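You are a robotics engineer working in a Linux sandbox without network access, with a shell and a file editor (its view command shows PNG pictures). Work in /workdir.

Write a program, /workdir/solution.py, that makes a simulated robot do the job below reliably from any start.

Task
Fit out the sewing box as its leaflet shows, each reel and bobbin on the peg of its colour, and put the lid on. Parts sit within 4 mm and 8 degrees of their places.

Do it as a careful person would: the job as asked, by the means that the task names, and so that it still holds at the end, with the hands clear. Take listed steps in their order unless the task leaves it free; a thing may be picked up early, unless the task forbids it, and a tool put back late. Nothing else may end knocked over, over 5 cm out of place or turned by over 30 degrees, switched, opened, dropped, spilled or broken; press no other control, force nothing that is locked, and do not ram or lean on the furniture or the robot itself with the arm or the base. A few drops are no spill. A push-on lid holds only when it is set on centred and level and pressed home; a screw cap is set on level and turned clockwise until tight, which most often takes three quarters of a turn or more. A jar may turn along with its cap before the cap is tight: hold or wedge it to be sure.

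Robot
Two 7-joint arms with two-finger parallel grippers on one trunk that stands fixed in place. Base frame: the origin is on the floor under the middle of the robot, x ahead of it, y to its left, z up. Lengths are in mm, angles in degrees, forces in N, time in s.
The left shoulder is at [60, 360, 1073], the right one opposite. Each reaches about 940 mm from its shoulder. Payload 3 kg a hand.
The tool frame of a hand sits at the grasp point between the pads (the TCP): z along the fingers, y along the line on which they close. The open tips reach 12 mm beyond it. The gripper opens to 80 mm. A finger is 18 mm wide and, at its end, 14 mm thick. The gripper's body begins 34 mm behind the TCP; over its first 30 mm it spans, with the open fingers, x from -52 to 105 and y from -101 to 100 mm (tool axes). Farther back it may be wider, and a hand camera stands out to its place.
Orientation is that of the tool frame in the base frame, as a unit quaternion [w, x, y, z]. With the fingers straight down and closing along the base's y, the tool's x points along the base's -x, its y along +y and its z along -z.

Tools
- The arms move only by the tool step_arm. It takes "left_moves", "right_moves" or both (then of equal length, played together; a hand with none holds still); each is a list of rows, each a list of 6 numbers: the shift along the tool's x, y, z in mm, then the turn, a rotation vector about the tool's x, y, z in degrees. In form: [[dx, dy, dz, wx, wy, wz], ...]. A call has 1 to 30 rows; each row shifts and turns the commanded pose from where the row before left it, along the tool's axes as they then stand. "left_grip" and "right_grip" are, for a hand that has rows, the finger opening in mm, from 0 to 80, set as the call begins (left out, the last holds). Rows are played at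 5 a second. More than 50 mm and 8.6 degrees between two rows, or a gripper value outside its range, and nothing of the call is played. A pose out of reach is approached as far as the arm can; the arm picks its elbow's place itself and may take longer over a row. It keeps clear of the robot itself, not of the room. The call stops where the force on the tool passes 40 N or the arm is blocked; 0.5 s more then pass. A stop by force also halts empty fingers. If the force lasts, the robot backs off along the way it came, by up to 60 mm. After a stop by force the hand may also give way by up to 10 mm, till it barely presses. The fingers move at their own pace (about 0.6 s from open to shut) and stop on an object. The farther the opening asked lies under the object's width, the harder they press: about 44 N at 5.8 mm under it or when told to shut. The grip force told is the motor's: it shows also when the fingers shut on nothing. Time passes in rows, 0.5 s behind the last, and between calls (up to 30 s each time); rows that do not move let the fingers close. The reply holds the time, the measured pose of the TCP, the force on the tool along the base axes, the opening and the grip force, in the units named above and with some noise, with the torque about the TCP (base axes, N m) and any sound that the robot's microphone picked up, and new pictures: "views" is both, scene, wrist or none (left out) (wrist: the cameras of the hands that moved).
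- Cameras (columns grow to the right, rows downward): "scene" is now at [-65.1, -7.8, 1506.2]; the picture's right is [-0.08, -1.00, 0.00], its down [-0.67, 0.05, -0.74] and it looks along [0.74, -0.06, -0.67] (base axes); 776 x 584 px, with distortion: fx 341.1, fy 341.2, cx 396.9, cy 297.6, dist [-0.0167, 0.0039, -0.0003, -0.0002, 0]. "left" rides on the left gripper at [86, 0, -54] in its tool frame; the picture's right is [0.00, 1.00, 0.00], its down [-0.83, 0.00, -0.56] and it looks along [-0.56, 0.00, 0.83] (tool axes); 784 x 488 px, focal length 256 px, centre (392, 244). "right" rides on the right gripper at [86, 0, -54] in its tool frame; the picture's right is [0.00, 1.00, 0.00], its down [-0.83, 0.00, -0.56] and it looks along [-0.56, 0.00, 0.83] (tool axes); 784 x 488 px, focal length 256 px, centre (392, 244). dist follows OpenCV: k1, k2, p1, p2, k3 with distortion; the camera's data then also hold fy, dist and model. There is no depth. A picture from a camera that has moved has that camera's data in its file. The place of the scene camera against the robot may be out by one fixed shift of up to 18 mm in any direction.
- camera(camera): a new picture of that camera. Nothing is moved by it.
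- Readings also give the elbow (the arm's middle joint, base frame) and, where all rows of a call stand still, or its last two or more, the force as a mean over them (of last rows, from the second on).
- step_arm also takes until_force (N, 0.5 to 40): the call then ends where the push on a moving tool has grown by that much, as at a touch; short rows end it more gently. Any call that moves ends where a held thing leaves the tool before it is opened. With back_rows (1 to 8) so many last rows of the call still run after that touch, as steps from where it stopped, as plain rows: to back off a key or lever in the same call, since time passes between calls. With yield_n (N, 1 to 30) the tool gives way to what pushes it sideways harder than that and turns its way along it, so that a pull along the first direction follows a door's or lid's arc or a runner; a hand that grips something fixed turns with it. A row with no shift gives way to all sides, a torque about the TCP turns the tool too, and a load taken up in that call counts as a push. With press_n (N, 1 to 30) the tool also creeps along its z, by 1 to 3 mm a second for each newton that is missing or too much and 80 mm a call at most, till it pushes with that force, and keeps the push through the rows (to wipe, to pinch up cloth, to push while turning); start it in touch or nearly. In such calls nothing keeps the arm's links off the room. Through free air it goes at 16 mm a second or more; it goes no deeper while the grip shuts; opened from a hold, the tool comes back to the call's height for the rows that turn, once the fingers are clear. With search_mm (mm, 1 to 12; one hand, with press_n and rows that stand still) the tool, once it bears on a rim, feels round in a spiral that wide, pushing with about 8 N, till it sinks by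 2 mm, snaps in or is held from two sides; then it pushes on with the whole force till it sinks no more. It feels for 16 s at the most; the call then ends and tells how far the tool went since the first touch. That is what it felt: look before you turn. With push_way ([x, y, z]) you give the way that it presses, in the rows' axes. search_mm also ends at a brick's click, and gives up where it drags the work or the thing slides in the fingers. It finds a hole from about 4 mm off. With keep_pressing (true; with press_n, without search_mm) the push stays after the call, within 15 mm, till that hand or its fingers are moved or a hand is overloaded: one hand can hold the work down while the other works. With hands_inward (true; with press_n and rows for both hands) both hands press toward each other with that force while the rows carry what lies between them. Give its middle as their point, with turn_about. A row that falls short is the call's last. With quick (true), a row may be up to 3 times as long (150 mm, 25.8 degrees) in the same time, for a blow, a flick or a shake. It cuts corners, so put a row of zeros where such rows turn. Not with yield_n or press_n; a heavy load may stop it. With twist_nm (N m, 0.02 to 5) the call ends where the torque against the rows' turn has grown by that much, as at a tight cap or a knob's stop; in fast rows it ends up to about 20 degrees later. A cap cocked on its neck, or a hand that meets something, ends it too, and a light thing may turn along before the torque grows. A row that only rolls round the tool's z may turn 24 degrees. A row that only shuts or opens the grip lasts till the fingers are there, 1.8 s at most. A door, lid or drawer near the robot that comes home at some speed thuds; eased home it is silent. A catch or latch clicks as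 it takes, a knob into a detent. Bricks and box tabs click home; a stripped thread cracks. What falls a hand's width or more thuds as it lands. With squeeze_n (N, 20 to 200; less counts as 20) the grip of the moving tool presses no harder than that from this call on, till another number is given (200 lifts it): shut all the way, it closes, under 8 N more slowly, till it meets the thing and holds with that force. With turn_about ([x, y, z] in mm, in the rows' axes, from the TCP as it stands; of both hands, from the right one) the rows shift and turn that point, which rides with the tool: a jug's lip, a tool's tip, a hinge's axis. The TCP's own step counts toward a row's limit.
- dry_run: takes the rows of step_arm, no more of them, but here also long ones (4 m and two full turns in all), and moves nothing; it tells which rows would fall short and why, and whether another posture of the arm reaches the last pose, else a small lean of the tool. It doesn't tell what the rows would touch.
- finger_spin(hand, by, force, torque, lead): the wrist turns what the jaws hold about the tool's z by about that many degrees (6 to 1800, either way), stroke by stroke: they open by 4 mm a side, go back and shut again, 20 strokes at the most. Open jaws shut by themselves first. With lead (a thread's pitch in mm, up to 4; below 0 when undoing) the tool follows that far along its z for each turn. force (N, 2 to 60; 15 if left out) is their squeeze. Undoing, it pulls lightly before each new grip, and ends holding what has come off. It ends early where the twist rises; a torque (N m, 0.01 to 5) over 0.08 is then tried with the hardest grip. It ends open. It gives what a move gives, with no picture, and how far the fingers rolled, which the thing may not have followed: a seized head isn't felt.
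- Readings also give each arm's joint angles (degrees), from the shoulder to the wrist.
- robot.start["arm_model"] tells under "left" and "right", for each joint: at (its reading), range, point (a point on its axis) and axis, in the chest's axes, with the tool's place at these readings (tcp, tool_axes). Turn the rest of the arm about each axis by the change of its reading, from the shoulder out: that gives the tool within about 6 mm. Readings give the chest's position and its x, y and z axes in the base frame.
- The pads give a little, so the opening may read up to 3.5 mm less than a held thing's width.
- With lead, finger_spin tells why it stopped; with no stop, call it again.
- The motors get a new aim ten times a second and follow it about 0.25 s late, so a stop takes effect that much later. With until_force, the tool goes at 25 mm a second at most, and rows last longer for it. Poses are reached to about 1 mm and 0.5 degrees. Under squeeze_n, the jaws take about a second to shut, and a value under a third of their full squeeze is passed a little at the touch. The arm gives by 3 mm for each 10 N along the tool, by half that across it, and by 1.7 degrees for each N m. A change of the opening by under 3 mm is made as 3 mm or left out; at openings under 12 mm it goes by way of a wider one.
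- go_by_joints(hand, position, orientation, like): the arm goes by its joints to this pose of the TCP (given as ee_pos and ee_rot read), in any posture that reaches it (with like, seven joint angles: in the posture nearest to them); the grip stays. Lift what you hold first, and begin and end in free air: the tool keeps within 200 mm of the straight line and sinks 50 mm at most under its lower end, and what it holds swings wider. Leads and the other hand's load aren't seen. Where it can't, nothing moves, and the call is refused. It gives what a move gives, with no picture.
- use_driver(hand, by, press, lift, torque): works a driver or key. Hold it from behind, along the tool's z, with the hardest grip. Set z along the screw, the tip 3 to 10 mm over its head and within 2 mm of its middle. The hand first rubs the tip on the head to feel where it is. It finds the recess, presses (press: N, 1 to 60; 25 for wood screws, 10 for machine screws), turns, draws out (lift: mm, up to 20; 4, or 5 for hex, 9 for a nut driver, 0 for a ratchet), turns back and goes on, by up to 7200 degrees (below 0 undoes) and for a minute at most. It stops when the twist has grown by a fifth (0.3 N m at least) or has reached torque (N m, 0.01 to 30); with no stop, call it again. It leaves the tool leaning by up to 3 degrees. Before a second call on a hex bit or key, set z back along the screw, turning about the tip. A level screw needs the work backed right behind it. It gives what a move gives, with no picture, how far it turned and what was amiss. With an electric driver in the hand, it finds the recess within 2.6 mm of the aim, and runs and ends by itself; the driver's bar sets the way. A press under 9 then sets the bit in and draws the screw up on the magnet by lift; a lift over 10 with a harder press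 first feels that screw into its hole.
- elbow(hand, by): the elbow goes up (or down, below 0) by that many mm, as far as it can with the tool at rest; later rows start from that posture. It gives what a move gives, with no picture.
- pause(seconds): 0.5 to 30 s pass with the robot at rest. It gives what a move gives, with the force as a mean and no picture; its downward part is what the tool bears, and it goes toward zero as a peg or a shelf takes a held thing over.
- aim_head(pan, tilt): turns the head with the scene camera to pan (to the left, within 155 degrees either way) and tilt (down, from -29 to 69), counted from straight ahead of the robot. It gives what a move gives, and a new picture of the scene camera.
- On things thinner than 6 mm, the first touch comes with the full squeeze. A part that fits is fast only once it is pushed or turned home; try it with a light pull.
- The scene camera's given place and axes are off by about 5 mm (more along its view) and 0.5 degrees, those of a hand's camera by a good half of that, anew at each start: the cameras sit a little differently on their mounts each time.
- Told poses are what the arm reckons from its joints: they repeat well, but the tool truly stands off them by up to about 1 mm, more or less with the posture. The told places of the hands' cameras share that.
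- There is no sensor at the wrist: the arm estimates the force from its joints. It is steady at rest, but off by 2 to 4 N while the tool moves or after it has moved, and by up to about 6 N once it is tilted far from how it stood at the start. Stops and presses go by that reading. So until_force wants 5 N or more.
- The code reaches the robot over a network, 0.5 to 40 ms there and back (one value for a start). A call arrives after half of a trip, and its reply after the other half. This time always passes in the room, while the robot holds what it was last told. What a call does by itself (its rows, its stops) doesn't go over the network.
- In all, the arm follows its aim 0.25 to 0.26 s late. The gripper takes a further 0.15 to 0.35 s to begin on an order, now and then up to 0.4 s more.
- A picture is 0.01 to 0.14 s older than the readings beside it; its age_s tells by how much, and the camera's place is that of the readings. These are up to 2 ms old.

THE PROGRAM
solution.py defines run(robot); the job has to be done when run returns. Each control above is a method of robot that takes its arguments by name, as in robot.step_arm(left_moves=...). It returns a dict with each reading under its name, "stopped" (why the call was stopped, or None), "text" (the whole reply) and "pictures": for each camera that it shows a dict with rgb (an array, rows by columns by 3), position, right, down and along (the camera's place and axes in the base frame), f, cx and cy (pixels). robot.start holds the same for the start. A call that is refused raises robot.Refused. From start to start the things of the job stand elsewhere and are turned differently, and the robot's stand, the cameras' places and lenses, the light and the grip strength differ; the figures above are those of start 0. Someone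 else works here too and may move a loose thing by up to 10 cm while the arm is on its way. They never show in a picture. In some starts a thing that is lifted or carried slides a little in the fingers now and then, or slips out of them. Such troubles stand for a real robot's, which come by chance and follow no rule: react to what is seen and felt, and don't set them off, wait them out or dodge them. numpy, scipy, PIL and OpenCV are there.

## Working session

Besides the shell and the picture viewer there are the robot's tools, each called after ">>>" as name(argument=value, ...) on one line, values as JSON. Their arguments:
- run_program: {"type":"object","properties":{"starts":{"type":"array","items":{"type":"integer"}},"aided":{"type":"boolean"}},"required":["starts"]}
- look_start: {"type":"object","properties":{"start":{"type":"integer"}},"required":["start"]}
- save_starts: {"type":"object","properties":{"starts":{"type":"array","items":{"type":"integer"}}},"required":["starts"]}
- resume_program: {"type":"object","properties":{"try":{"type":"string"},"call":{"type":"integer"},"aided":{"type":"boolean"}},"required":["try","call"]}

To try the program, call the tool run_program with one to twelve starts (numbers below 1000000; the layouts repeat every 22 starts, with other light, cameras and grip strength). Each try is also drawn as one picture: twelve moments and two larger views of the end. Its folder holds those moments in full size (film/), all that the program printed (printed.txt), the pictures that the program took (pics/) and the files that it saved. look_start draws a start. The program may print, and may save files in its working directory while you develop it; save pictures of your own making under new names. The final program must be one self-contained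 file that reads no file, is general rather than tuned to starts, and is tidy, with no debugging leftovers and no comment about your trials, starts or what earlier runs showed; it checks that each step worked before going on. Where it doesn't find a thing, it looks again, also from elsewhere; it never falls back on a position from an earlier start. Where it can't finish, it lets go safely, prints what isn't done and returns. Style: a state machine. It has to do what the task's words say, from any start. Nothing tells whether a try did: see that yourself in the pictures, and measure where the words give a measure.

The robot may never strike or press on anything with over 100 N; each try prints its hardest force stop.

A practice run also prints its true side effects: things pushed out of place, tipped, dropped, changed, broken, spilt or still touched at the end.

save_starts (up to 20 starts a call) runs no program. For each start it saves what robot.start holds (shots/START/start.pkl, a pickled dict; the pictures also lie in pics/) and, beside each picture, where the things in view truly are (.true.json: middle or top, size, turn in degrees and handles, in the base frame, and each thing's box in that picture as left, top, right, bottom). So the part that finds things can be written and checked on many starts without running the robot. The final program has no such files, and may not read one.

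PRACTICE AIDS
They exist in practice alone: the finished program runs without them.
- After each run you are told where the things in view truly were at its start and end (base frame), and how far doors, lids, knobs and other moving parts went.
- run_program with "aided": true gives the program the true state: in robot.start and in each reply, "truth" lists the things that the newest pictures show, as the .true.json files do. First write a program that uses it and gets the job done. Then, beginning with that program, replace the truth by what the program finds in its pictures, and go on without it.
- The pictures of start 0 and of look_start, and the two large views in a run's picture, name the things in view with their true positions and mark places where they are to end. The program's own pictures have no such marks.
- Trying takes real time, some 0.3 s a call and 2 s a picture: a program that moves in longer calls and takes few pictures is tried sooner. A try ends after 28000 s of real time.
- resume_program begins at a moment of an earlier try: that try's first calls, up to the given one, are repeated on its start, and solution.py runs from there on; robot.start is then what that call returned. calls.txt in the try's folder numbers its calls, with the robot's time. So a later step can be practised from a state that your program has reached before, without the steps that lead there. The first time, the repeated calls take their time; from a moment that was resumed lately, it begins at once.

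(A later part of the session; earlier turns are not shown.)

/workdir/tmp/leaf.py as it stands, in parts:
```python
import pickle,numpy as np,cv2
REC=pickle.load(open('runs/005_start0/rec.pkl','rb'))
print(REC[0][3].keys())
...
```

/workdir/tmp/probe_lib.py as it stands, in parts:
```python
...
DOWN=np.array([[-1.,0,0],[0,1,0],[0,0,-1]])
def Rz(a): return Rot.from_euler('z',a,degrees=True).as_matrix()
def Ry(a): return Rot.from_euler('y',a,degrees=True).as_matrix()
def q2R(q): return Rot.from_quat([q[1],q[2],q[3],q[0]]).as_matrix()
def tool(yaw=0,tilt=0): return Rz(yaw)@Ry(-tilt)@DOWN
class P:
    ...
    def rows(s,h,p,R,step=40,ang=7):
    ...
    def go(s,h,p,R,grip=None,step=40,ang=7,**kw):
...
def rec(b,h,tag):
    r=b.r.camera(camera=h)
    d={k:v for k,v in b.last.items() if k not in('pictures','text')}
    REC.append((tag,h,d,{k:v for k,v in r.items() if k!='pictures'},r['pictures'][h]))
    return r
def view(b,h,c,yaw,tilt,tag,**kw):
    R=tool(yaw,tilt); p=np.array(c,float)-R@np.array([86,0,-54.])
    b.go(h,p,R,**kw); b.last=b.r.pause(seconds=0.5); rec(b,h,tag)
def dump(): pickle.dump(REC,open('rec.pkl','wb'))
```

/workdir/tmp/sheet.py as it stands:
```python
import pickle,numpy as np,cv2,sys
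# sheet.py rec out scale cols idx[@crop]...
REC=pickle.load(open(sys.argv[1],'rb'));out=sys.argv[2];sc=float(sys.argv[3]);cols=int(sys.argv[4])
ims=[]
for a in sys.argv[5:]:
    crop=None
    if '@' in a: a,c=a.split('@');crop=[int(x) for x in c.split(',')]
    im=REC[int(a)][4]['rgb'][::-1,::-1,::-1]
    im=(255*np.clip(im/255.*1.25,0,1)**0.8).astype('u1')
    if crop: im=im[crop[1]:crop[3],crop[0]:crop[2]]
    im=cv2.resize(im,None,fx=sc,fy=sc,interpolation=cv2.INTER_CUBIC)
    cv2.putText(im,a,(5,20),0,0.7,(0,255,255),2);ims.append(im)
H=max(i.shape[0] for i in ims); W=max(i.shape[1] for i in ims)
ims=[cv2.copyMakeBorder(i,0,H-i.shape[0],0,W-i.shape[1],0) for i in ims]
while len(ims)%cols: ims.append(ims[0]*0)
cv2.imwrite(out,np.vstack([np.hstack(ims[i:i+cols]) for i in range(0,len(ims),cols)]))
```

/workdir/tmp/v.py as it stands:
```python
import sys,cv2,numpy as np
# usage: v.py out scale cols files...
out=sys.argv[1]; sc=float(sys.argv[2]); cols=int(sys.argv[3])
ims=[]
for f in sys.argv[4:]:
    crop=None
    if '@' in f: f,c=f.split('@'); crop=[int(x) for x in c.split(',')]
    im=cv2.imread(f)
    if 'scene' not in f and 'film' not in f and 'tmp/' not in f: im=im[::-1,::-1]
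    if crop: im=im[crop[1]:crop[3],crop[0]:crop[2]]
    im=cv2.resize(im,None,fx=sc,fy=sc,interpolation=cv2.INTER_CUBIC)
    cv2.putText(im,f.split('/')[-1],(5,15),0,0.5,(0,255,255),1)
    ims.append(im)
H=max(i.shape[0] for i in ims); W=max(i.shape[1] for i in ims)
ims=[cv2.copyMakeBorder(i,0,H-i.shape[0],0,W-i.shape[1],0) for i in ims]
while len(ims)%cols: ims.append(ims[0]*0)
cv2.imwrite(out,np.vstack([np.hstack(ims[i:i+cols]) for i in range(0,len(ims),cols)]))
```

View /workdir/tmp/a.png

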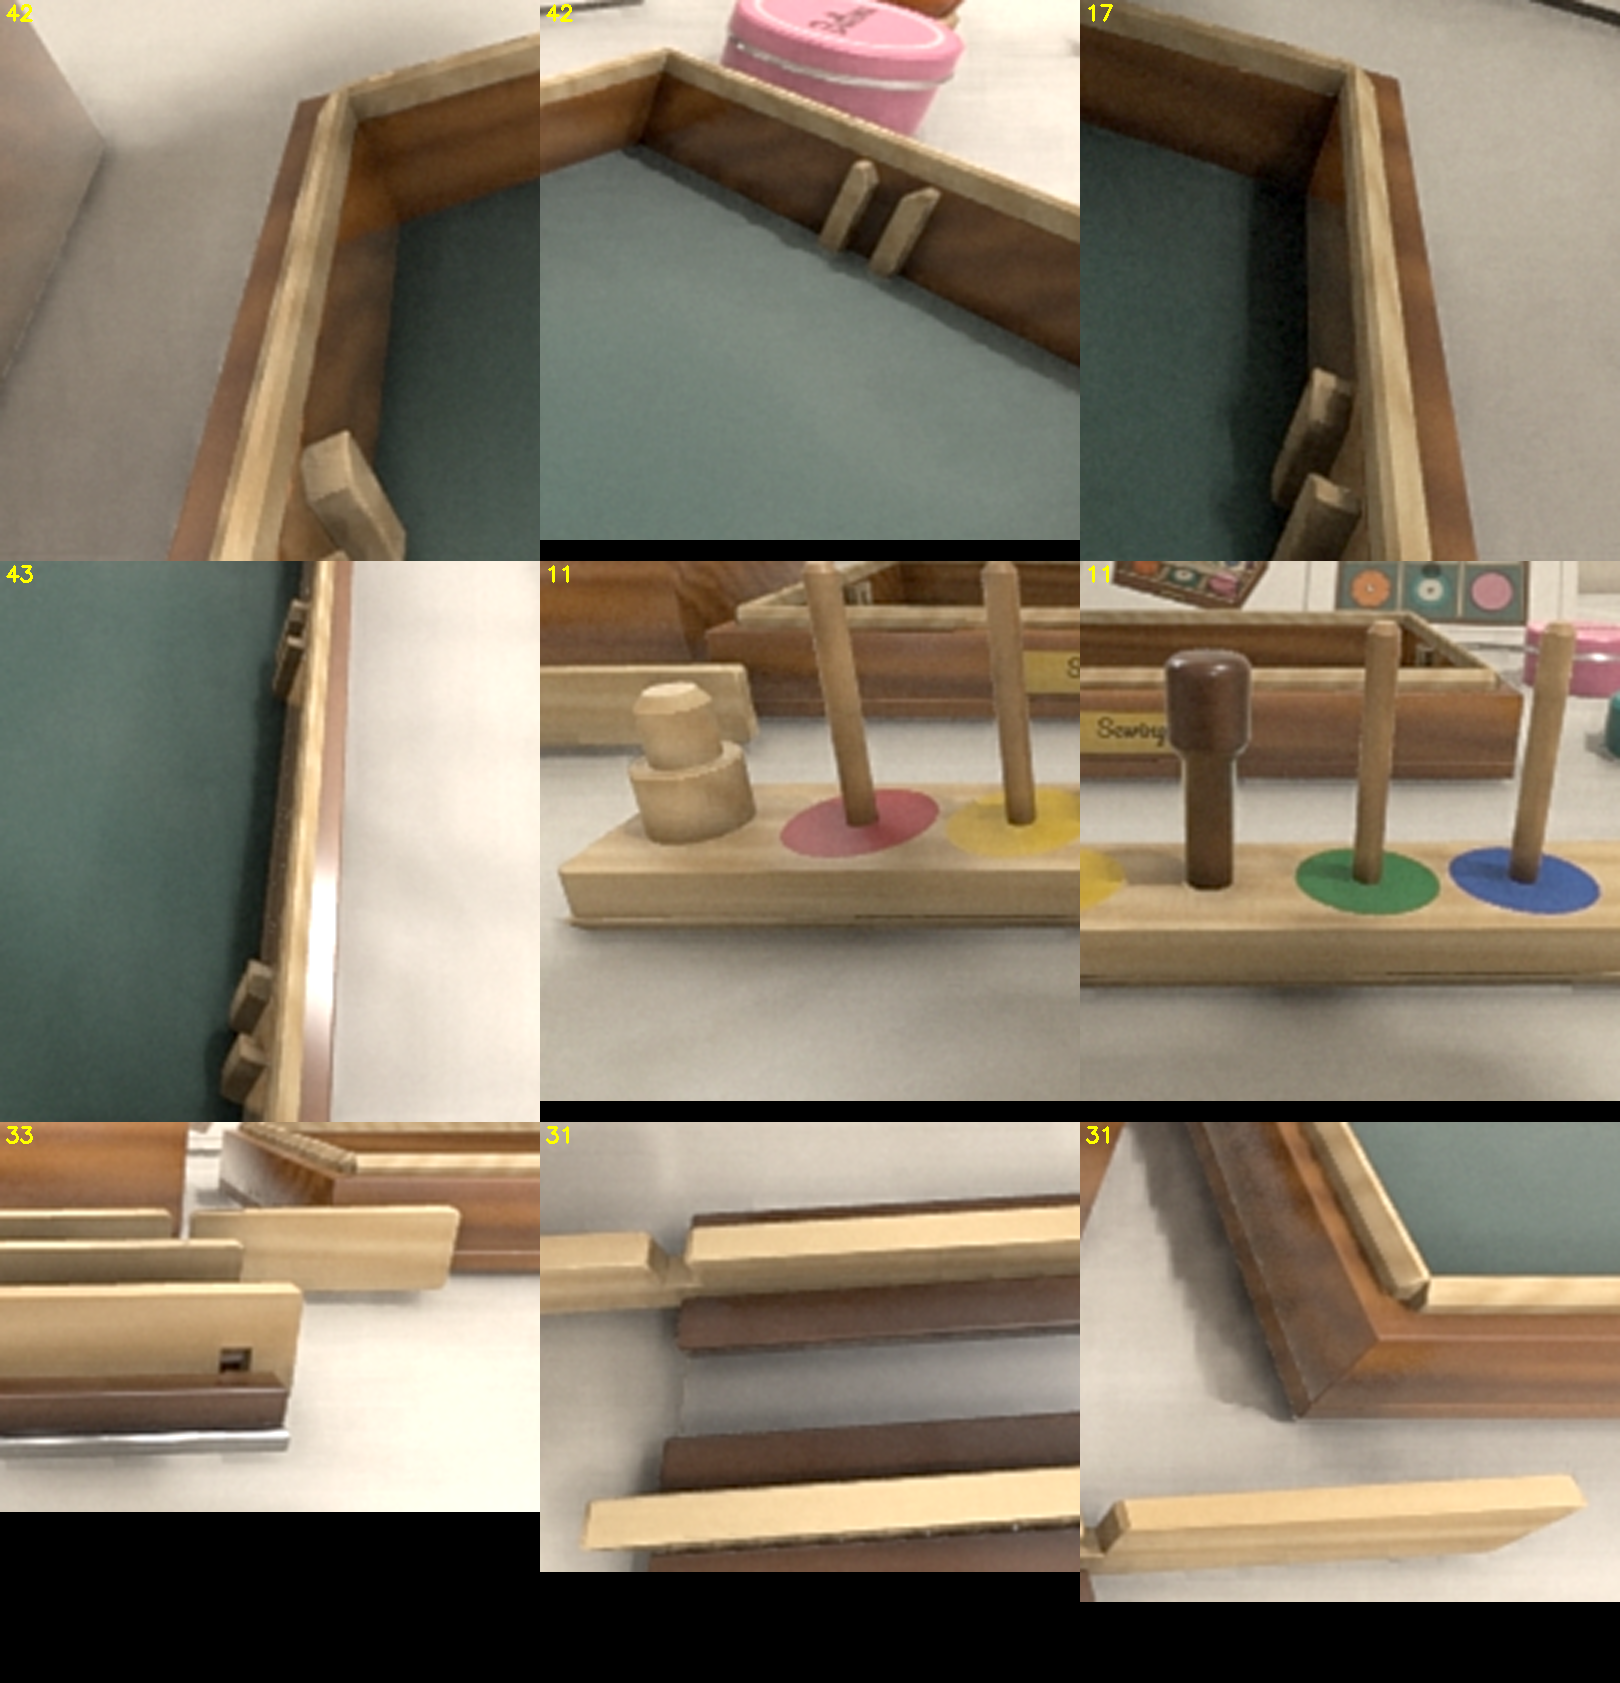

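```bash
cd /workdir; cat > tmp/meas.py <<'E'
import pickle,numpy as np,cv2
np.set_printoptions(precision=2,suppress=True,linewidth=200)
path='runs/005_start0/rec.pkl'
REC=pickle.load(open(path,'rb'));R,C,m,v,Y=pickle.load(open(path+'.ba','rb'))
def ray(k,u,v):
    d=R[k]@np.array([(783-u-391.5)/255.9,(487-v-243.5)/255.9,1]);return C[k],d/np.linalg.norm(d)
def tri(*a):
    rs=[ray(*x) for x in a]
    A=sum(np.eye(3)-np.outer(d,d) for o,d in rs);b=sum((np.eye(3)-np.outer(d,d))@o for o,d in rs)
    x=np.linalg.solve(A,b);return x,round(max(np.linalg.norm(np.cross(x-o,d)) for o,d in rs),2)
def onz(k,u,v,z):
    o,d=ray(k,u,v);return o+d*(z-o[2])/d[2]
def proj(k,P):
    d=(P-C[k])@R[k];return d[...,:2]/d[...,2:]*255.9+[391.5,243.5]
def rect(k,o,a,b,ra,rb,S=6,grid=10):
    A,B=np.meshgrid(np.arange(ra[0]*S,ra[1]*S)/S,np.arange(rb[1]*S,rb[0]*S,-1)/S)
    uv=proj(k,np.array(o)+A[...,None]*np.array(a)+B[...,None]*np.array(b)).astype('f4')
    im=cv2.remap(REC[k][4]['rgb'],uv[...,0],uv[...,1],cv2.INTER_CUBIC)[...,::-1]
    im=np.ascontiguousarray((255*np.clip(im/np.percentile(im,99.5),0,1)**0.8).astype('u1'))
    ov=im.copy()
    for x in range(int(np.ceil(ra[0]/grid))*grid,ra[1],grid):
        X=int((x-ra[0])*S);cv2.line(ov,(X,0),(X,9999),(255,255,0),1);cv2.putText(im,str(x),(X+1,10),0,0.35,(0,0,255),1);cv2.putText(ov,str(x),(X+1,10),0,0.35,(0,0,255),1)
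    for y in range(int(np.ceil(rb[0]/grid))*grid,rb[1],grid):
        Yy=int((rb[1]-y)*S);cv2.line(ov,(0,Yy),(9999,Yy),(255,255,0),1);cv2.putText(im,str(y),(0,Yy-2),0,0.35,(0,0,255),1);cv2.putText(ov,str(y),(0,Yy-2),0,0.35,(0,0,255),1)
    return cv2.addWeighted(im,0.65,ov,0.35,0)
def stack(rows,out):
    rr=[]
    for r in rows:
        H=max(i.shape[0] for i in r);rr.append(np.hstack([cv2.copyMakeBorder(i,0,H-i.shape[0],0,4,0) for i in r]))
    W=max(i.shape[1] for i in rr);cv2.imwrite(out,np.vstack([cv2.copyMakeBorder(i,0,4,0,W-i.shape[1],0) for i in rr]))
def frame(yaw):
    a=np.radians(yaw);return np.array([np.cos(a),np.sin(a),0]),np.array([-np.sin(a),np.cos(a),0]),np.array([0,0,1.])
E
cat > tmp/t.py <<'E'
import sys;sys.path.insert(0,'tmp')
from meas import *
print('wall BL',tri((42,100+300/3,300+101/3),(38,553,1327-976)))
print('wall FL',tri((31,470+300/3,170+(1337-1122)/3),(8,146,1211-976),(15,121,1805-1464)))
print('wall BR',tri((17,450+318/3,300+78/3),(3,158,199),(4,941-784,297)))
print('wall FR',tri((8,536,1211-976),(5,292,663-488)))
print('lid FR top',tri((31,492,146),(37,1311-784,812-488),(33,1228-784,158)))
print('lid FL top',tri((31,0,160),(37,940-784,835-488),(33,976-784,158)))
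print('lid BR top',tri((31,443,39),(37,1254-784,686-488),(38,487,1266-976)))
print('lid BL top',tri((31,135,44),(37,1019-784,696-488),(38,195,1281-976)))
print('lid knob top',tri((31,265,42),(37,1133-784,721-488),(38,330,1341-976)))
E
python3 tmp/t.py
```

```text
wall BL (array([876.36, 112.59, 770.15]), np.float64(0.84))
wall FL (array([732.97, 111.8 , 770.91]), np.float64(0.7))
wall BR (array([ 878.62, -131.41,  768.85]), np.float64(0.55))
wall FR (array([ 742.37, -138.49,  761.07]), np.float64(1.48))
lid FR top (array([773.62, 148.93, 794.5 ]), np.float64(1.05))
lid FL top (array([759.77, 390.2 , 795.09]), np.float64(3.39))
lid BR top (array([916.64, 158.1 , 794.75]), np.float64(0.77))
lid BL top (array([897.48, 398.1 , 797.49]), np.float64(1.64))
lid knob top (array([838.18, 274.19, 817.99]), np.float64(1.41))
```

```bash
cd /workdir; cat > tmp/t.py <<'E'
import sys;sys.path.insert(0,'tmp')
from meas import *
ex,ey,ez=frame(0.4)
o=np.array([805.5,-10,740])
stack([[rect(15,o+30*ez,-ey,ex,(-130,130),(-80,80),3),rect(43,o+30*ez,-ey,ex,(-130,130),(-80,80),3)],
 [rect(42,o-114*ey,-ex,ez,(-75,25),(-3,42),7,5),rect(17,o+114*ey,ex,ez,(-25,75),(-3,42),7,5)],
 [rect(11,o-72*ex,-ey,ez,(-130,130),(-3,42),6,5)],
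 [rect(18,o+24*ez,-ey,ex,(-130,130),(-80,-50),6,5)],
 [rect(43,o+24*ez,-ey,ex,(-130,130),(-80,-50),6,5)],
 ],'tmp/a.png')
ex,ey,ez=frame(1);o=np.array([640,-37,740])
r=[[rect(11,o,-ey,ez,(-120,120),(-3,72),6,5)],[rect(8,o+12*ez,-ey,ex,(-120,120),(-25,25),6,5)]]
ex,ey,ez=frame(3)
r+=[[rect(33,np.array([633,196,740])-2.5*ex,-ey,ez,(-50,50),(-3,32),7,5),rect(34,np.array([633,196,740])-2.5*ex,-ey,ez,(-50,50),(-3,32),7,5)],
[rect(31,np.array([701,200,766]),-ey,ex,(-120,120),(-45,10),6,5)],[rect(33,np.array([701,200,740])-2.5*ex,-ey,ez,(-120,120),(-3,32),6,5)]]
stack(r,'tmp/b.png')
E
python3 tmp/t.py
```

```text
(no output)
```

View /workdir/tmp/a.png

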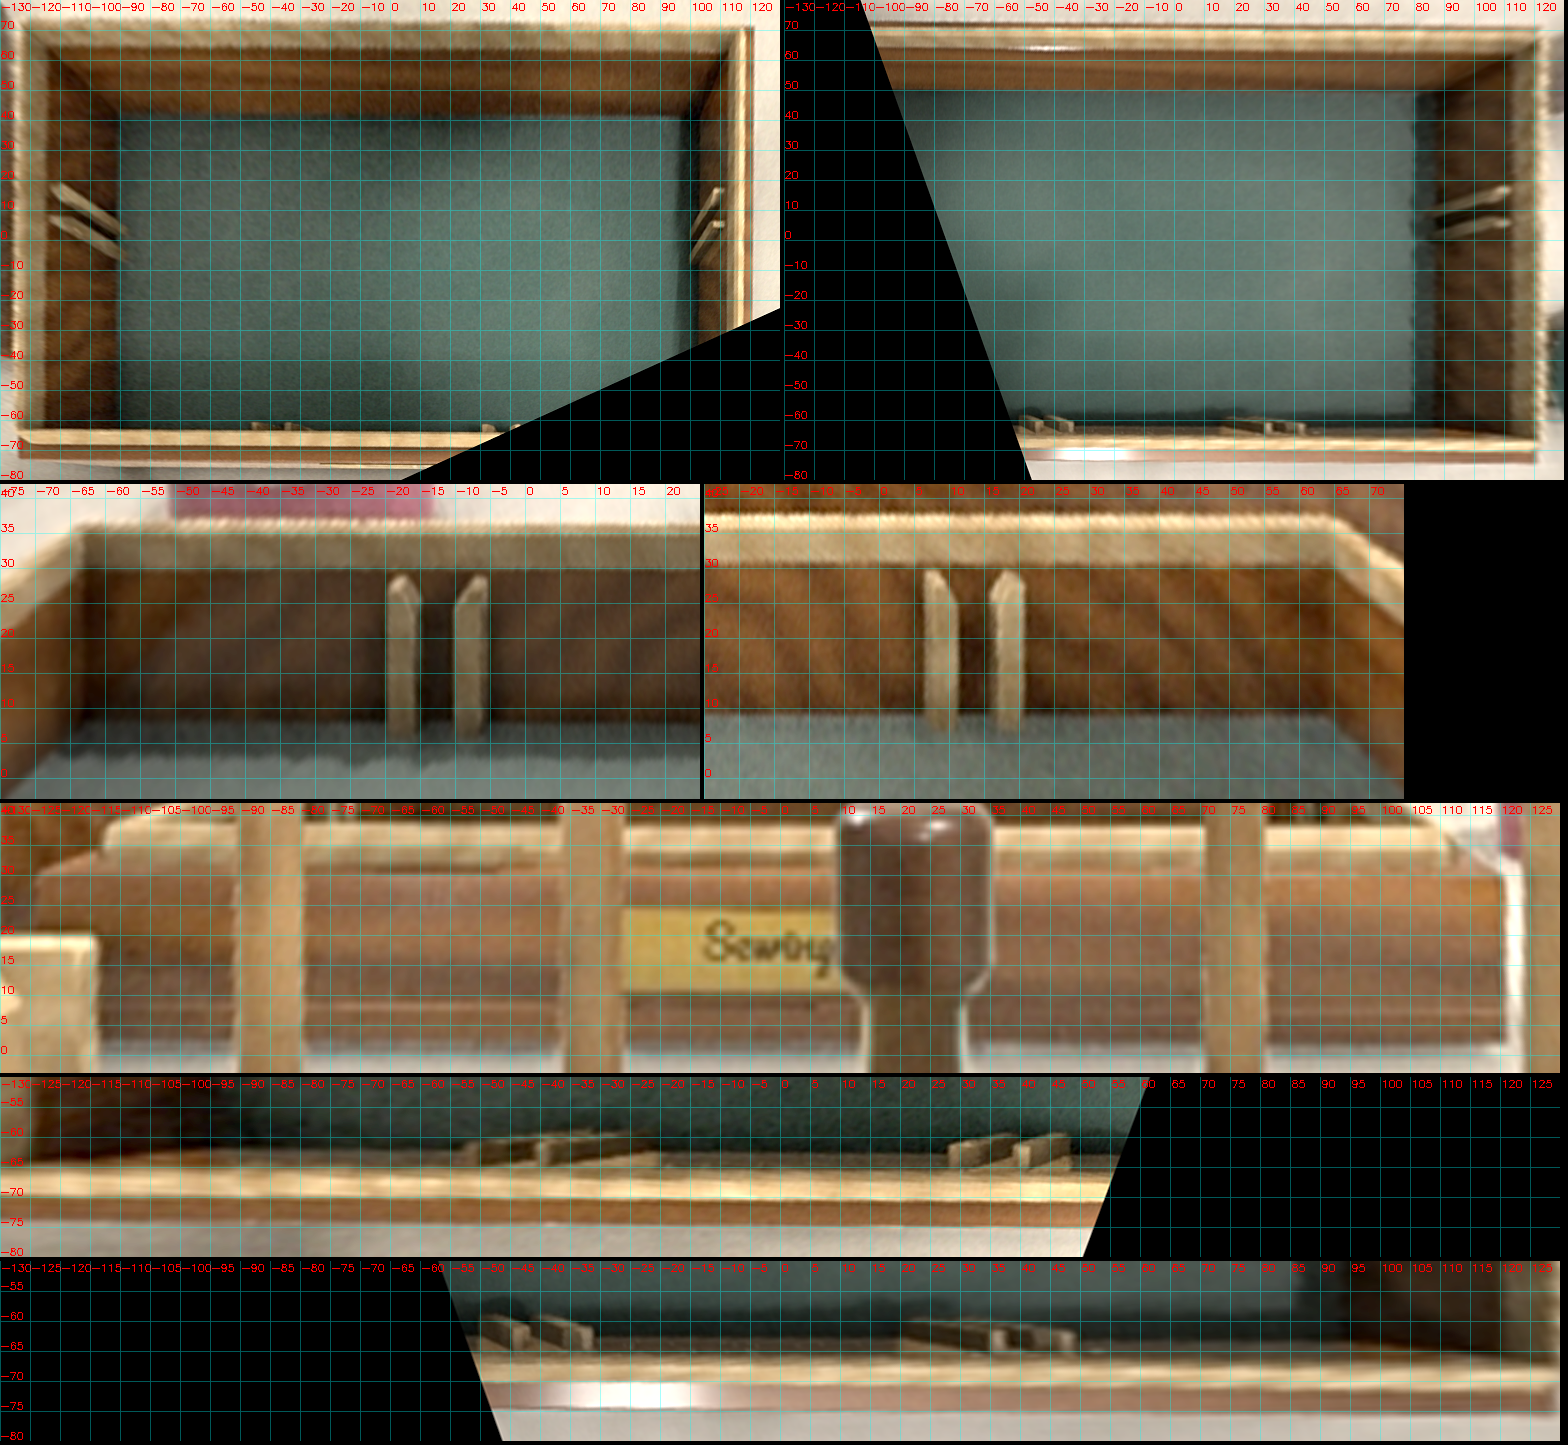

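View /workdir/tmp/b.png

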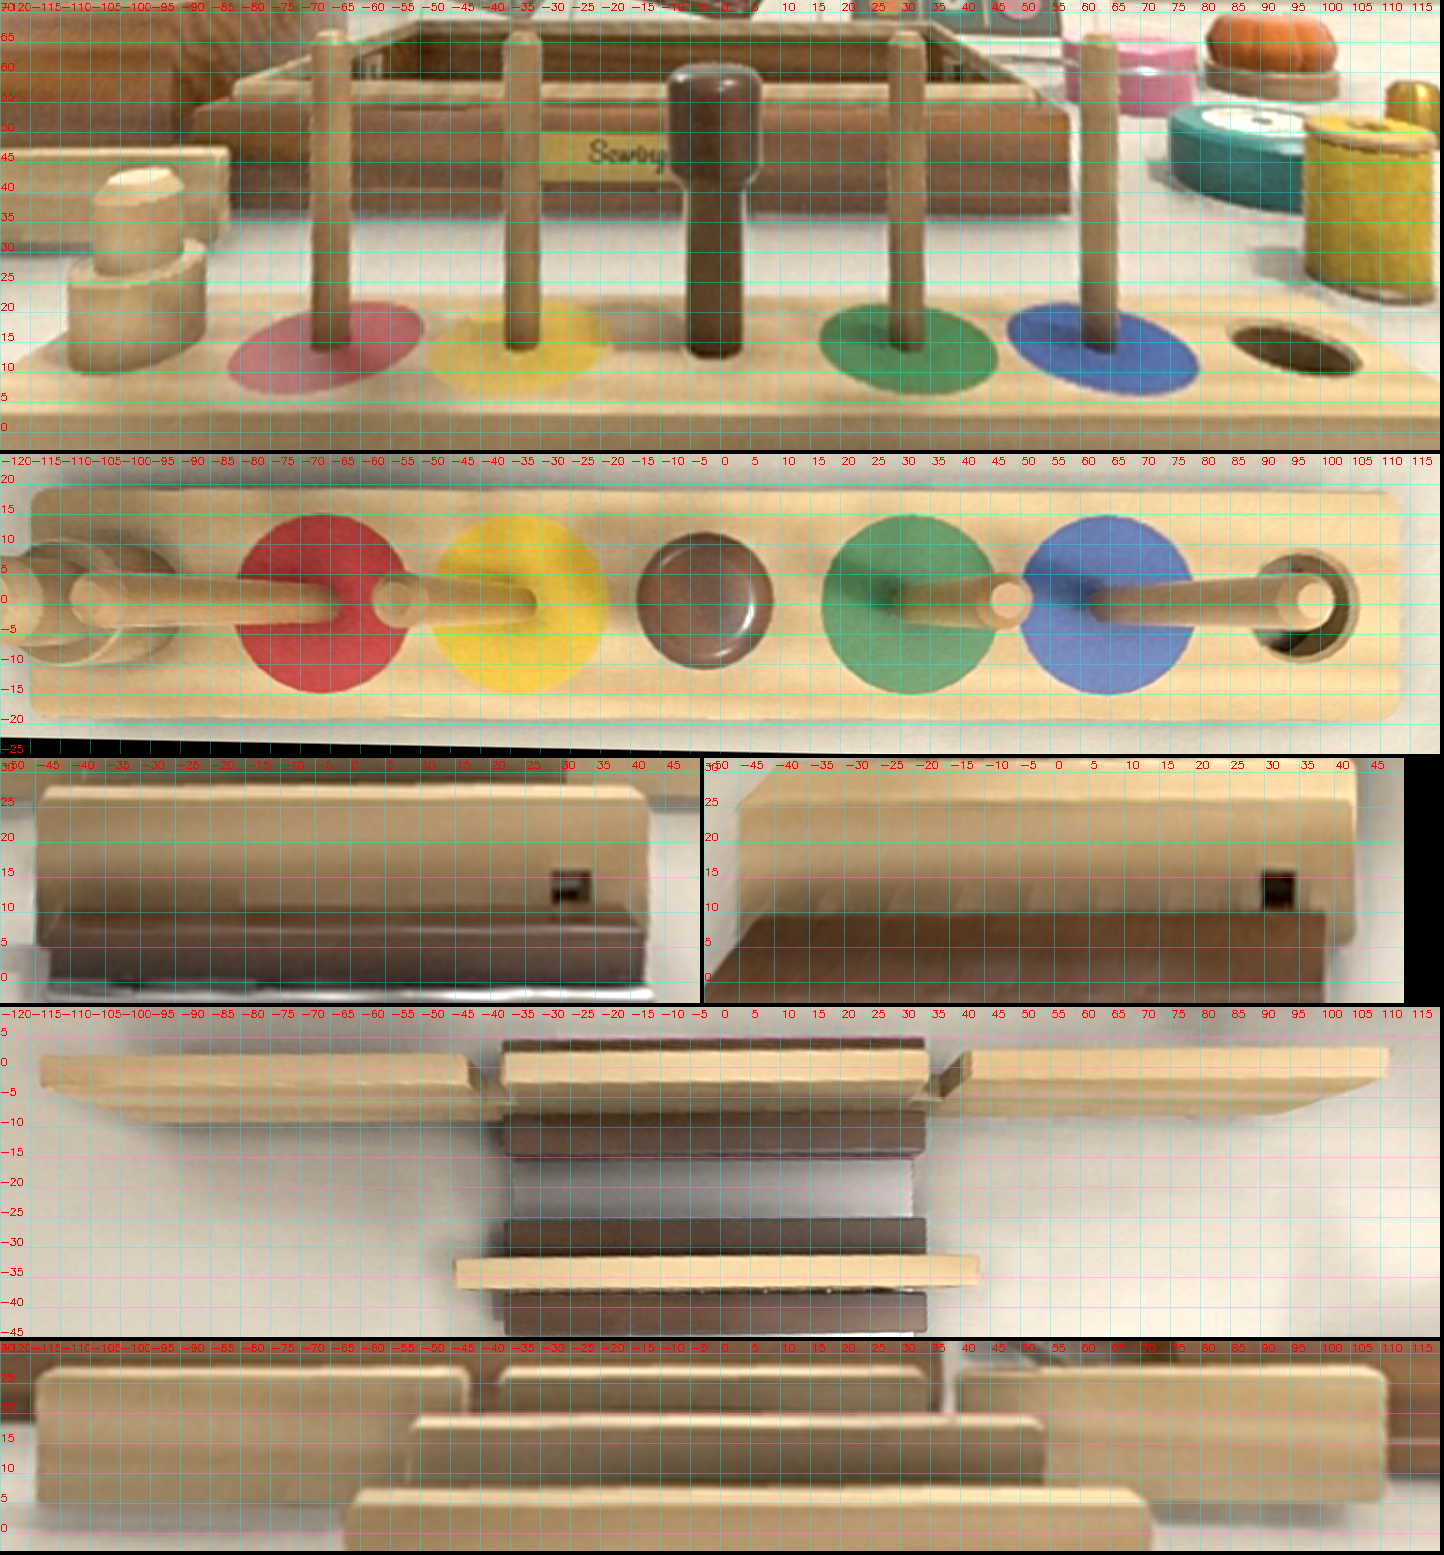

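```bash
cd /workdir
cat tmp/probe_lib.py > solution.py; cat >> solution.py <<'E'
def run(robot):
    b=P(robot)
    b.go('left',[470,300,1060],tool(-60,30))
    b.go('right',[470,-90,1000],tool(0,0))
    view(b,'left',(470,150,1020),-90,56,'hand')
    b.go('right',[470,-90,1000],tool(0,0),grip=24)
    for y in (0,45,90,135,180):
        b.go('right',[470,-90,1000],tool(y,0)); b.last=robot.pause(seconds=0.5); rec(b,'left','hand')
    b.go('right',[470,-60,1020],tool(180,0))
    view(b,'left',(470,90,1020),-90,56,'hand')
    b.go('right',[470,-60,1020],tool(90,0)); b.last=robot.pause(seconds=0.5); rec(b,'left','hand')
    b.go('right',[470,-60,1020],tool(90,0),grip=0); b.last=robot.pause(seconds=1.5); rec(b,'left','hand')
    b.go('right',[470,-60,1020],tool(90,0),grip=60); b.last=robot.pause(seconds=1.5); rec(b,'left','hand')
    b.go('left',[470,300,1060],tool(-60,30))
    b.go('left',[450,450,1060],tool(0,0))
    # fine positioning with the camera on the far side
    h='right'
    R=Rz(20)@Ry(-30)@Rz(180)@DOWN
    b.go(h,[600,-150,950],tool(170,0))
    for tgt in ([850,-60,830],[850,-60,800],[820,-30,800]):
        tgt=np.array(tgt,float);aim=tgt.copy()
        for i in range(4):
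            r=b.go(h,aim,R,views='none')
            for j in range(2):
                r=robot.pause(seconds=0.5); print('   ',np.round(np.array(r[h+'_ee_pos'])-tgt,2),r[h+'_contact_force'],r[h+'_ee_rot'])
            aim=aim-(np.array(r[h+'_ee_pos'])-tgt)
        r=b.go(h,aim,R,views='wrist');p=r['pictures'][h];Rm=q2R(r[h+'_ee_rot'])
        print('cam',Rm.T@(p['position']-r[h+'_ee_pos']),Rm.T@p['along'],Rm.T@p['right'])
        b.last=r;rec(b,h,'far')
    print(r['text'])
    print(robot.dry_run(right_moves=b.rows(h,[900,60,820],R,step=4000,ang=100)))
    # is the box loose
    b.go(h,[770,-60,830],R,grip=0)
    b.go(h,[770,-60,767],R,step=15)
    r=b.go(h,[722,-60,767],R,step=4,until_force=10);print(r['text'])
    b.cmd[h]=(np.array(r[h+'_ee_pos']),R)
    b.go(h,[770,-60,767],R,step=15)
    b.go(h,[770,-60,860],R,grip=80);rec(b,h,'far')
    dump()
E
```

```text
(no output)
```

>>> run_program(starts=[0], aided=true)

```text
start 0: the program crashed; ended at 90 s after 83 calls; force stops 1, the hardest at 48 N; side effects: none; picture: runs/006_start0/film.png
truly, at the start (base frame, mm): long divider middle [701.0, 200.0, 755.0], turned -87.0 degrees; short divider middle [633.0, 196.0, 755.0], turned -87.0 degrees; short divider middle [667.0, 198.0, 755.0], turned -87.0 degrees; peg rack middle [640.0, -37.0, 773.0], turned -89.0 degrees; cotton reel middle [835.0, -348.0, 758.0], turned 84.0 degrees; plastic bobbin middle [597.0, -234.0, 746.0], turned 128.0 degrees; cotton reel middle [698.0, -186.0, 758.0], turned 100.0 degrees; plastic bobbin middle [638.0, -382.0, 746.0], turned 62.0 degrees; cotton reel middle [717.0, -343.0, 758.0], turned 64.0 degrees; plastic bobbin middle [621.0, -188.0, 746.0], turned 79.0 degrees; cotton reel middle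 [688.0, -283.0, 758.0], turned 83.0 degrees; plastic bobbin middle [632.0, -330.0, 746.0], turned 64.0 degrees; brass thimble middle [811.0, -287.0, 751.0], turned 53.0 degrees; needle case middle [776.0, -358.0, 768.0], turned 65.0 degrees; felt pincushion middle [899.0, -289.0, 758.0], turned -93.0 degrees; round tape measure middle [762.0, -202.0, 750.0], turned -78.0 degrees
truly, at the end (base frame, mm): long divider middle [701.0, 200.0, 755.0], turned -87.0 degrees; short divider middle [633.0, 196.0, 755.0], turned -87.0 degrees; short divider middle [667.0, 198.0, 755.0], turned -87.0 degrees; peg rack middle [640.0, -37.0, 773.0], turned -89.0 degrees; cotton reel middle [835.0, -348.0, 758.0], turned 84.0 degrees; plastic bobbin middle [597.0, -234.0, 746.0], turned 128.0 degrees; cotton reel middle [698.0, -186.0, 758.0], turned 100.0 degrees; plastic bobbin middle [638.0, -382.0, 746.0], turned 62.0 degrees; cotton reel middle [717.0, -343.0, 758.0], turned 64.0 degrees; plastic bobbin middle [621.0, -188.0, 746.0], turned 79.0 degrees; cotton reel middle [688.0, -283.0, 758.0], turned 83.0 degrees; plastic bobbin middle [632.0, -330.0, 746.0], turned 64.0 degrees; brass thimble middle [811.0, -287.0, 751.0], turned 53.0 degrees; needle case middle [776.0, -358.0, 768.0], turned 65.0 degrees; felt pincushion middle [899.0, -289.0, 758.0], turned -93.0 degrees; round tape measure middle [762.0, -202.0, 750.0], turned -78.0 degrees
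  647. ] err [-1375.3  1419.8   226. ] rot [ 2.42 -5.04 56.88] None [52.7, 90.3, 61.6, 23.8, -63.7, 43.6, -183.7] 84.3
    [-396.2  496.6   73.2] [1.9, -1.0, 1.8] [-0.173, 0.744, 0.597, 0.246]
    [-396.2  496.6   73.1] [2.0, -1.0, 1.7] [-0.173, 0.744, 0.597, 0.246]
right go [ 2195.4 -1449.8   573.9] err [-1771.   1916.2   298.9] rot [ 2.42 -5.04 56.88] None [52.5, 90.2, 61.3, 24.1, -63.4, 43.5, -183.7] 87.0
    [-395.6  496.3   72.9] [1.5, -1.8, 2.2] [-0.174, 0.744, 0.597, 0.245]
    [-395.6  496.3   72.8] [1.5, -1.8, 2.0] [-0.174, 0.744, 0.597, 0.245]
right go [ 2591.  -1946.1   501.1] err [-2165.3  2411.8   371.6] rot [ 2.51 -5.06 57.06] None [52.4, 90.0, 60.8, 24.4, -62.9, 43.4, -183.7] 89.7
cam [ 86.42923149  -0.44535202 -53.70446541] [-0.56299932 -0.00119032  0.82643093] [-2.56916222e-03  9.99963902e-01 -2.91161233e-04]
t: 89.7
left_ee_pos: [470.8, 457.9, 1030.2]
left_ee_rot: [0.0, 0.008, 0.999, -0.039]
left_contact_force: [0.4, -1.3, -0.3]
left_torque: [0.17, -0.06, -0.05]
left_opening: 80.0
left_gripper_force: 0.0
left_joint angles: [3.2, -19.0, -17.6, 144.4, -1.6, 55.0, -13.5]
left_elbow: [33.0, 387.1, 1397.0]
right_ee_pos: [425.7, 465.7, 872.7]
right_ee_rot: [-0.174, 0.743, 0.598, 0.246]
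right_contact_force: [3.0, -1.2, 2.4]
right_torque: [0.05, 0.23, 0.2]
right_opening: 60.5
right_gripper_force: 0.0
right_joint angles: [52.4, 90.0, 60.8, 24.4, -62.9, 43.4, -183.7]
right_elbow: [195.9, -65.9, 1033.1]
right hand out of reach, approached as far as the arm can: row 1 (row 1: the arm is stretched; short by 39.0 mm and 0.0 degrees)
right joints allow a turn about the tool's z of: [310.0, -20.0]
chest position: [-0.1, 0.0, 1072.9]
chest axes: [[1.0, 0.0, 0.0], [0.0, 1.0, 0.0], [0.0, 0.0, 1.0]]
head pan, tilt: [-4.5, 42.4]
stops so far: 1, the hardest at 48 N
Traceback (most recent call last):
  File "solution.py", line 75, in run
    print(robot.dry_run(right_moves=b.rows(h,[900,60,820],R,step=4000,ang=100)))
          ~~~~~~~~~~~~~^^^^^^^^^^^^^^^^^^^^^^^^^^^^^^^^^^^^^^^^^^^^^^^^^^^^^^^^
Refused: -2463.473428922316 is not a number from -1500 to 1500
```

```bash
cd /workdir; cut -c1-400 runs/006_start0/printed.txt | head -90; python3 tmp/sheet.py runs/006_start0/rec.pkl tmp/a.png 1 2 0 1 3 5 6 7 10 13
```

```text
left go [ 470  300 1060] err [-0.5 -0.8 -0.2] rot [-0.08 -0.41 -0.38] None [28.8, -33.5, -27.3, 156.6, 16.8, 37.6, -69.1] 2.5
right go [ 470  -90 1000] err [ 0.  -1.2  0.2] rot [0.11 0.   0.  ] None [12.1, -4.9, 21.0, 135.2, 2.4, 49.3, 31.5] 5.2
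left go [ 470.    57.1 1061.1] err [ 0.4 -0.5  0.6] rot [ 0.44 -0.26 -0.32] None [80.8, -18.8, -52.2, 142.7, 63.0, 37.9, -112.1] 7.1
right go [ 470  -90 1000] err [0.3 0.2 0.3] rot [0.11 0.   0.  ] None [12.2, -4.8, 21.0, 135.1, 2.3, 49.4, 31.6] 10.0
right go [ 470  -90 1000] err [0.4 0.1 0.3] rot [0.11 0.   0.  ] None [12.2, -4.8, 21.0, 135.1, 2.3, 49.3, 31.6] 10.7
right go [ 470  -90 1000] err [0.5 0.1 0.4] rot [0.11 0.04 0.03] None [14.2, -4.7, 19.0, 135.0, 2.2, 49.5, -13.4] 13.6
right go [ 470  -90 1000] err [0.6 0.1 0.6] rot [0.   0.16 0.16] None [16.2, -4.6, 17.0, 134.9, 1.8, 49.6, -58.1] 16.5
right go [ 470  -90 1000] err [0.6 0.3 0.3] rot [0.   0.   0.23] None [18.1, -4.5, 15.2, 134.9, 1.5, 49.5, -102.9] 19.4
right go [ 470  -90 1000] err [0.5 0.3 0.6] rot [-0.   -0.11  0.  ] None [20.0, -4.6, 13.3, 135.0, 1.3, 49.3, -147.6] 22.3
right go [ 470  -60 1020] err [ 0.1 -0.3 -0.3] rot [-0.11 -0.11 -0.34] None [21.2, -3.4, 14.9, 130.5, 0.9, 52.8, -144.2] 24.1
left go [ 470.    -2.9 1061.1] err [2.5 8.8 3. ] rot [-2.38 -0.17  0.37] None [86.6, -11.7, -53.1, 138.0, 75.2, 38.9, -116.6] 25.0
right go [ 470  -60 1020] err [-10.1   1.8  -1.7] rot [ 2.8  -5.84 58.19] stopped in row 7 (left hand): the force on the tool passed its limit at 48 N (the readings are from after the stop) (hand on the other arm); the commanded pose is now the measured one [21.1, -7.3, 15.4, 136.7, 5.4, 44.5, -115.4] 27.9
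right go [ 470  -60 1020] err [-10.6   0.9  -1.4] rot [ 2.45 -4.98 56.93] None [20.9, -7.0, 15.6, 136.1, 4.9, 45.7, -113.9] 30.0
right go [ 470  -60 1020] err [-10.6   0.9  -1.5] rot [ 2.45 -4.98 56.93] None [20.9, -7.0, 15.6, 136.1, 4.9, 45.7, -113.8] 33.3
left go [ 470  300 1060] err [ 18.4   8.9 -18.1] rot [-4.75  0.17 -0.67] None [35.0, -28.9, -35.9, 154.0, 23.7, 36.6, -77.2] 37.4
left go [ 450  450 1060] err [ 20.7   8.2 -29.4] rot [-4.47  0.   -0.69] None [3.1, -19.0, -17.6, 144.3, -1.6, 55.0, -13.3] 39.9
right go [ 600 -150  950] err [  9.5 155.6  11.5] rot [ 2.58 -4.78 57.03] None [16.4, 24.5, 18.6, 104.4, -7.4, 47.7, -189.2] 42.8
right go [850. -60. 830.] err [-174.7  332.8   34.1] rot [ 2.49 -4.79 56.94] None [22.5, 80.9, 50.5, 45.2, -38.9, 37.7, -208.7] 45.1
    [-174.4  332.3   33.8] [2.5, -0.8, 0.2] [-0.174, 0.744, 0.597, 0.245]
    [-174.4  332.3   33.9] [2.5, -0.8, 0.2] [-0.174, 0.744, 0.597, 0.245]
right go [1024.4 -392.3  796.1] err [-337.   663.7   67.4] rot [ 2.39 -5.08 57.04] None [23.1, 91.5, 72.5, 33.5, -61.7, 46.5, -208.9] 48.2
    [-162.4  331.4   33.7] [1.3, -1.9, 0.9] [-0.173, 0.743, 0.598, 0.246]
    [-162.4  331.4   33.7] [1.4, -1.8, 0.9] [-0.173, 0.743, 0.598, 0.246]
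right go [1186.8 -723.7  762.4] err [-498.1  994.5  101.3] rot [ 2.39 -5.08 57.04] None [23.5, 95.0, 83.0, 31.3, -72.4, 49.5, -208.8] 51.0
    [-161.2  330.8   33.4] [2.2, -0.7, -0.1] [-0.173, 0.743, 0.598, 0.246]
    [-161.2  330.8   33.4] [2.2, -0.8, -0.2] [-0.173, 0.743, 0.598, 0.246]
right go [ 1348.  -1054.5   729. ] err [-659.2 1325.2  134.4] rot [ 2.39 -5.08 57.04] None [23.5, 95.0, 83.0, 31.3, -72.4, 49.5, -208.8] 53.7
    [-161.2  330.8   33.4] [2.2, -0.8, -0.1] [-0.173, 0.743, 0.598, 0.246]
    [-161.2  330.7   33.4] [2.2, -0.7, -0.1] [-0.173, 0.743, 0.598, 0.246]
right go [ 1509.2 -1385.2   695.6] err [-820.4 1656.   167.8] rot [ 2.39 -5.08 57.04] None [23.5, 95.0, 83.0, 31.3, -72.4, 49.5, -208.8] 56.4
cam [ 86.12274537  -0.09069091 -53.72303514] [-5.62042997e-01 -7.29092549e-04  8.27044489e-01] [-2.43048121e-03  9.99976389e-01 -8.02979308e-04]
right go [850. -60. 800.] err [-624.2  382.8   75.9] rot [ 2.39 -5.08 57.04] None [16.9, 65.1, 66.5, 106.4, -105.0, 39.2, -121.5] 60.4
    [-624.2  382.8   75.9] [1.8, -1.7, 2.7] [-0.173, 0.743, 0.598, 0.246]
    [-624.2  382.8   75.9] [1.8, -1.7, 2.8] [-0.173, 0.743, 0.598, 0.246]
right go [1474.2 -442.8  724.1] err [-999.6  883.6  145.6] rot [ 2.54 -5.05 56.97] None [47.4, 92.9, 72.8, 24.1, -72.8, 45.4, -188.0] 65.0
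    [-375.6  500.8   69.8] [2.0, -2.2, -0.5] [-0.173, 0.744, 0.597, 0.246]
    [-375.6  500.8   69.7] [2.2, -2.0, -0.6] [-0.173, 0.744, 0.597, 0.246]
right go [1849.8 -943.6  654.4] err [-1374.6  1383.9   215.5] rot [ 2.42 -5.04 56.88] None [47.4, 92.8, 72.5, 24.2, -72.4, 45.4, -188.1] 67.9
    [-374.8  500.3   69.8] [1.6, -2.8, 0.8] [-0.173, 0.744, 0.597, 0.246]
    [-374.8  500.3   69.8] [1.7, -2.6, 0.8] [-0.173, 0.744, 0.597, 0.246]
right go [ 2224.6 -1443.9   584.6] err [-1748.4  1883.9   285.4] rot [ 2.53 -5.02 56.9 ] None [47.7, 92.6, 71.1, 23.7, -70.7, 45.2, -188.5] 70.8
    [-374.2  500.    69.6] [-0.8, -1.8, 1.7] [-0.173, 0.743, 0.598, 0.246]
    [-373.9  499.9   69.9] [-0.8, -1.9, 1.7] [-0.173, 0.744, 0.597, 0.246]
right go [ 2598.5 -1943.8   514.7] err [-2121.4  2383.4   355. ] rot [ 2.39 -5.08 57.04] None [47.5, 92.4, 70.6, 24.1, -70.3, 45.0, -188.5] 73.7
cam [ 8.59279205e+01 -7.56167896e-02 -5.36143336e+01] [-0.56168687 -0.00227592  0.82734531] [-2.93495137e-03  1.00002541e+00  6.77934762e-04]
right go [820. -30. 800.] err [-582.1  426.    80. ] rot [ 2.38 -4.81 56.92] None [32.0, 63.9, 56.2, 88.9, -90.5, 33.6, -130.7] 77.4
    [-582.1  426.    80.1] [0.6, -1.5, 1.3] [-0.173, 0.744, 0.597, 0.244]
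    [-582.1  426.    80.1] [0.7, -1.3, 1.3] [-0.173, 0.744, 0.597, 0.244]
right go [1402.1 -456.   719.9] err [-979.3  923.2  152.8] rot [ 2.51 -4.91 56.92] None [52.3, 90.4, 62.7, 24.4, -65.1, 43.7, -183.2] 81.5
    [-397.1  497.2   73. ] [1.7, -1.0, 1.5] [-0.173, 0.744, 0.597, 0.246]
    [-397.1  497.2   72.9] [1.9, -1.0, 1.5] [-0.173, 0.744, 0.597, 0.246]
right go [1799.2 -953.2  647. ] err [-1375.3  1419.8   226. ] rot [ 2.42 -5.04 56.88] None [52.7, 90.3, 61.6, 23.8, -63.7, 43.6, -183.7] 84.3
    [-396.2  496.6   73.2] [1.9, -1.0, 1.8] [-0.173, 0.744, 0.597, 0.246]
    [-396.2  496.6   73.1] [2.0, -1.0, 1.7] [-0.173, 0.744, 0.597, 0.246]
right go [ 2195.4 -1449.8   573.9] err [-1771.   1916.2   298.9] rot [ 2.42 -5.04 56.88] None [52.5, 90.2, 61.3, 24.1, -63.4, 43.5, -183.7] 87.0
    [-395.6  496.3   72.9] [1.5, -1.8, 2.2] [-0.174, 0.744, 0.597, 0.245]
    [-395.6  496.3   72.8] [1.5, -1.8, 2.0] [-0.174, 0.744, 0.597, 0.245]
right go [ 2591.  -1946.1   501.1] err [-2165.3  2411.8   371.6] rot [ 2.51 -5.06 57.06] None [52.4, 90.0, 60.8, 24.4, -62.9, 43.4, -183.7] 89.7
cam [ 86.42923149  -0.44535202 -53.70446541] [-0.56299932 -0.00119032  0.82643093] [-2.56916222e-03  9.99963902e-01 -2.91161233e-04]
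t: 89.7
left_ee_pos: [470.8, 457.9, 1030.2]
left_ee_rot: [0.0, 0.008, 0.999, -0.039]
left_contact_force: [0.4, -1.3, -0.3]
left_torque: [0.17, -0.06, -0.05]
left_opening: 80.0
left_gripper_force: 0.0
left_joint angles: [3.2, -19.0, -17.6, 144.4, -1.6, 55.0, -13.5]
left_elbow: [33.0, 387.1, 1397.0]
right_ee_pos: [425.7, 465.7, 872.7]
right_ee_rot: [-0.174, 0.743, 0.598, 0.246]
right_contact_force: [3.0, -1.2, 2.4]
right_torque: [0.05, 0.23, 0.2]
right_opening: 60.5
right_gripper_force: 0.0
right_joint angles: [52.4, 90.0, 60.8, 24.4, -62.9, 43.4, -183.7]
right_elbow: [195.9, -65.9, 1033.1]
right hand out of reach, approached as far as the arm can: row 1 (row 1: the arm is stretched; short by 39.0 mm and 0.0 degrees)
right joints allow a turn about the tool's z of: [310.0, -20.0]
chest position: [-0.1, 0.0, 1072.9]
chest axes: [[1.0, 0.0, 0.0], [0.0, 1.0, 0.0], [0.0, 0.0, 1.0]]
head pan, tilt: [-4.5, 42.4]
stops so far: 1, the hardest at 48 N
Traceback (most recent call last):
  File "solution.py", line 75, in run
    print(robot.dry_run(right_moves=b.rows(h,[900,60,820],R,step=4000,ang=100)))
  File "/workdir/tmp/sheet.py", line 3, in <module>
    REC=pickle.load(open(sys.argv[1],'rb'));out=sys.argv[2];sc=float(sys.argv[3]);cols=int(sys.argv[4])
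                    ~~~~^^^^^^^^^^^^^^^^^^
FileNotFoundError: [Errno 2] No such file or directory: 'runs/006_start0/rec.pkl'
```

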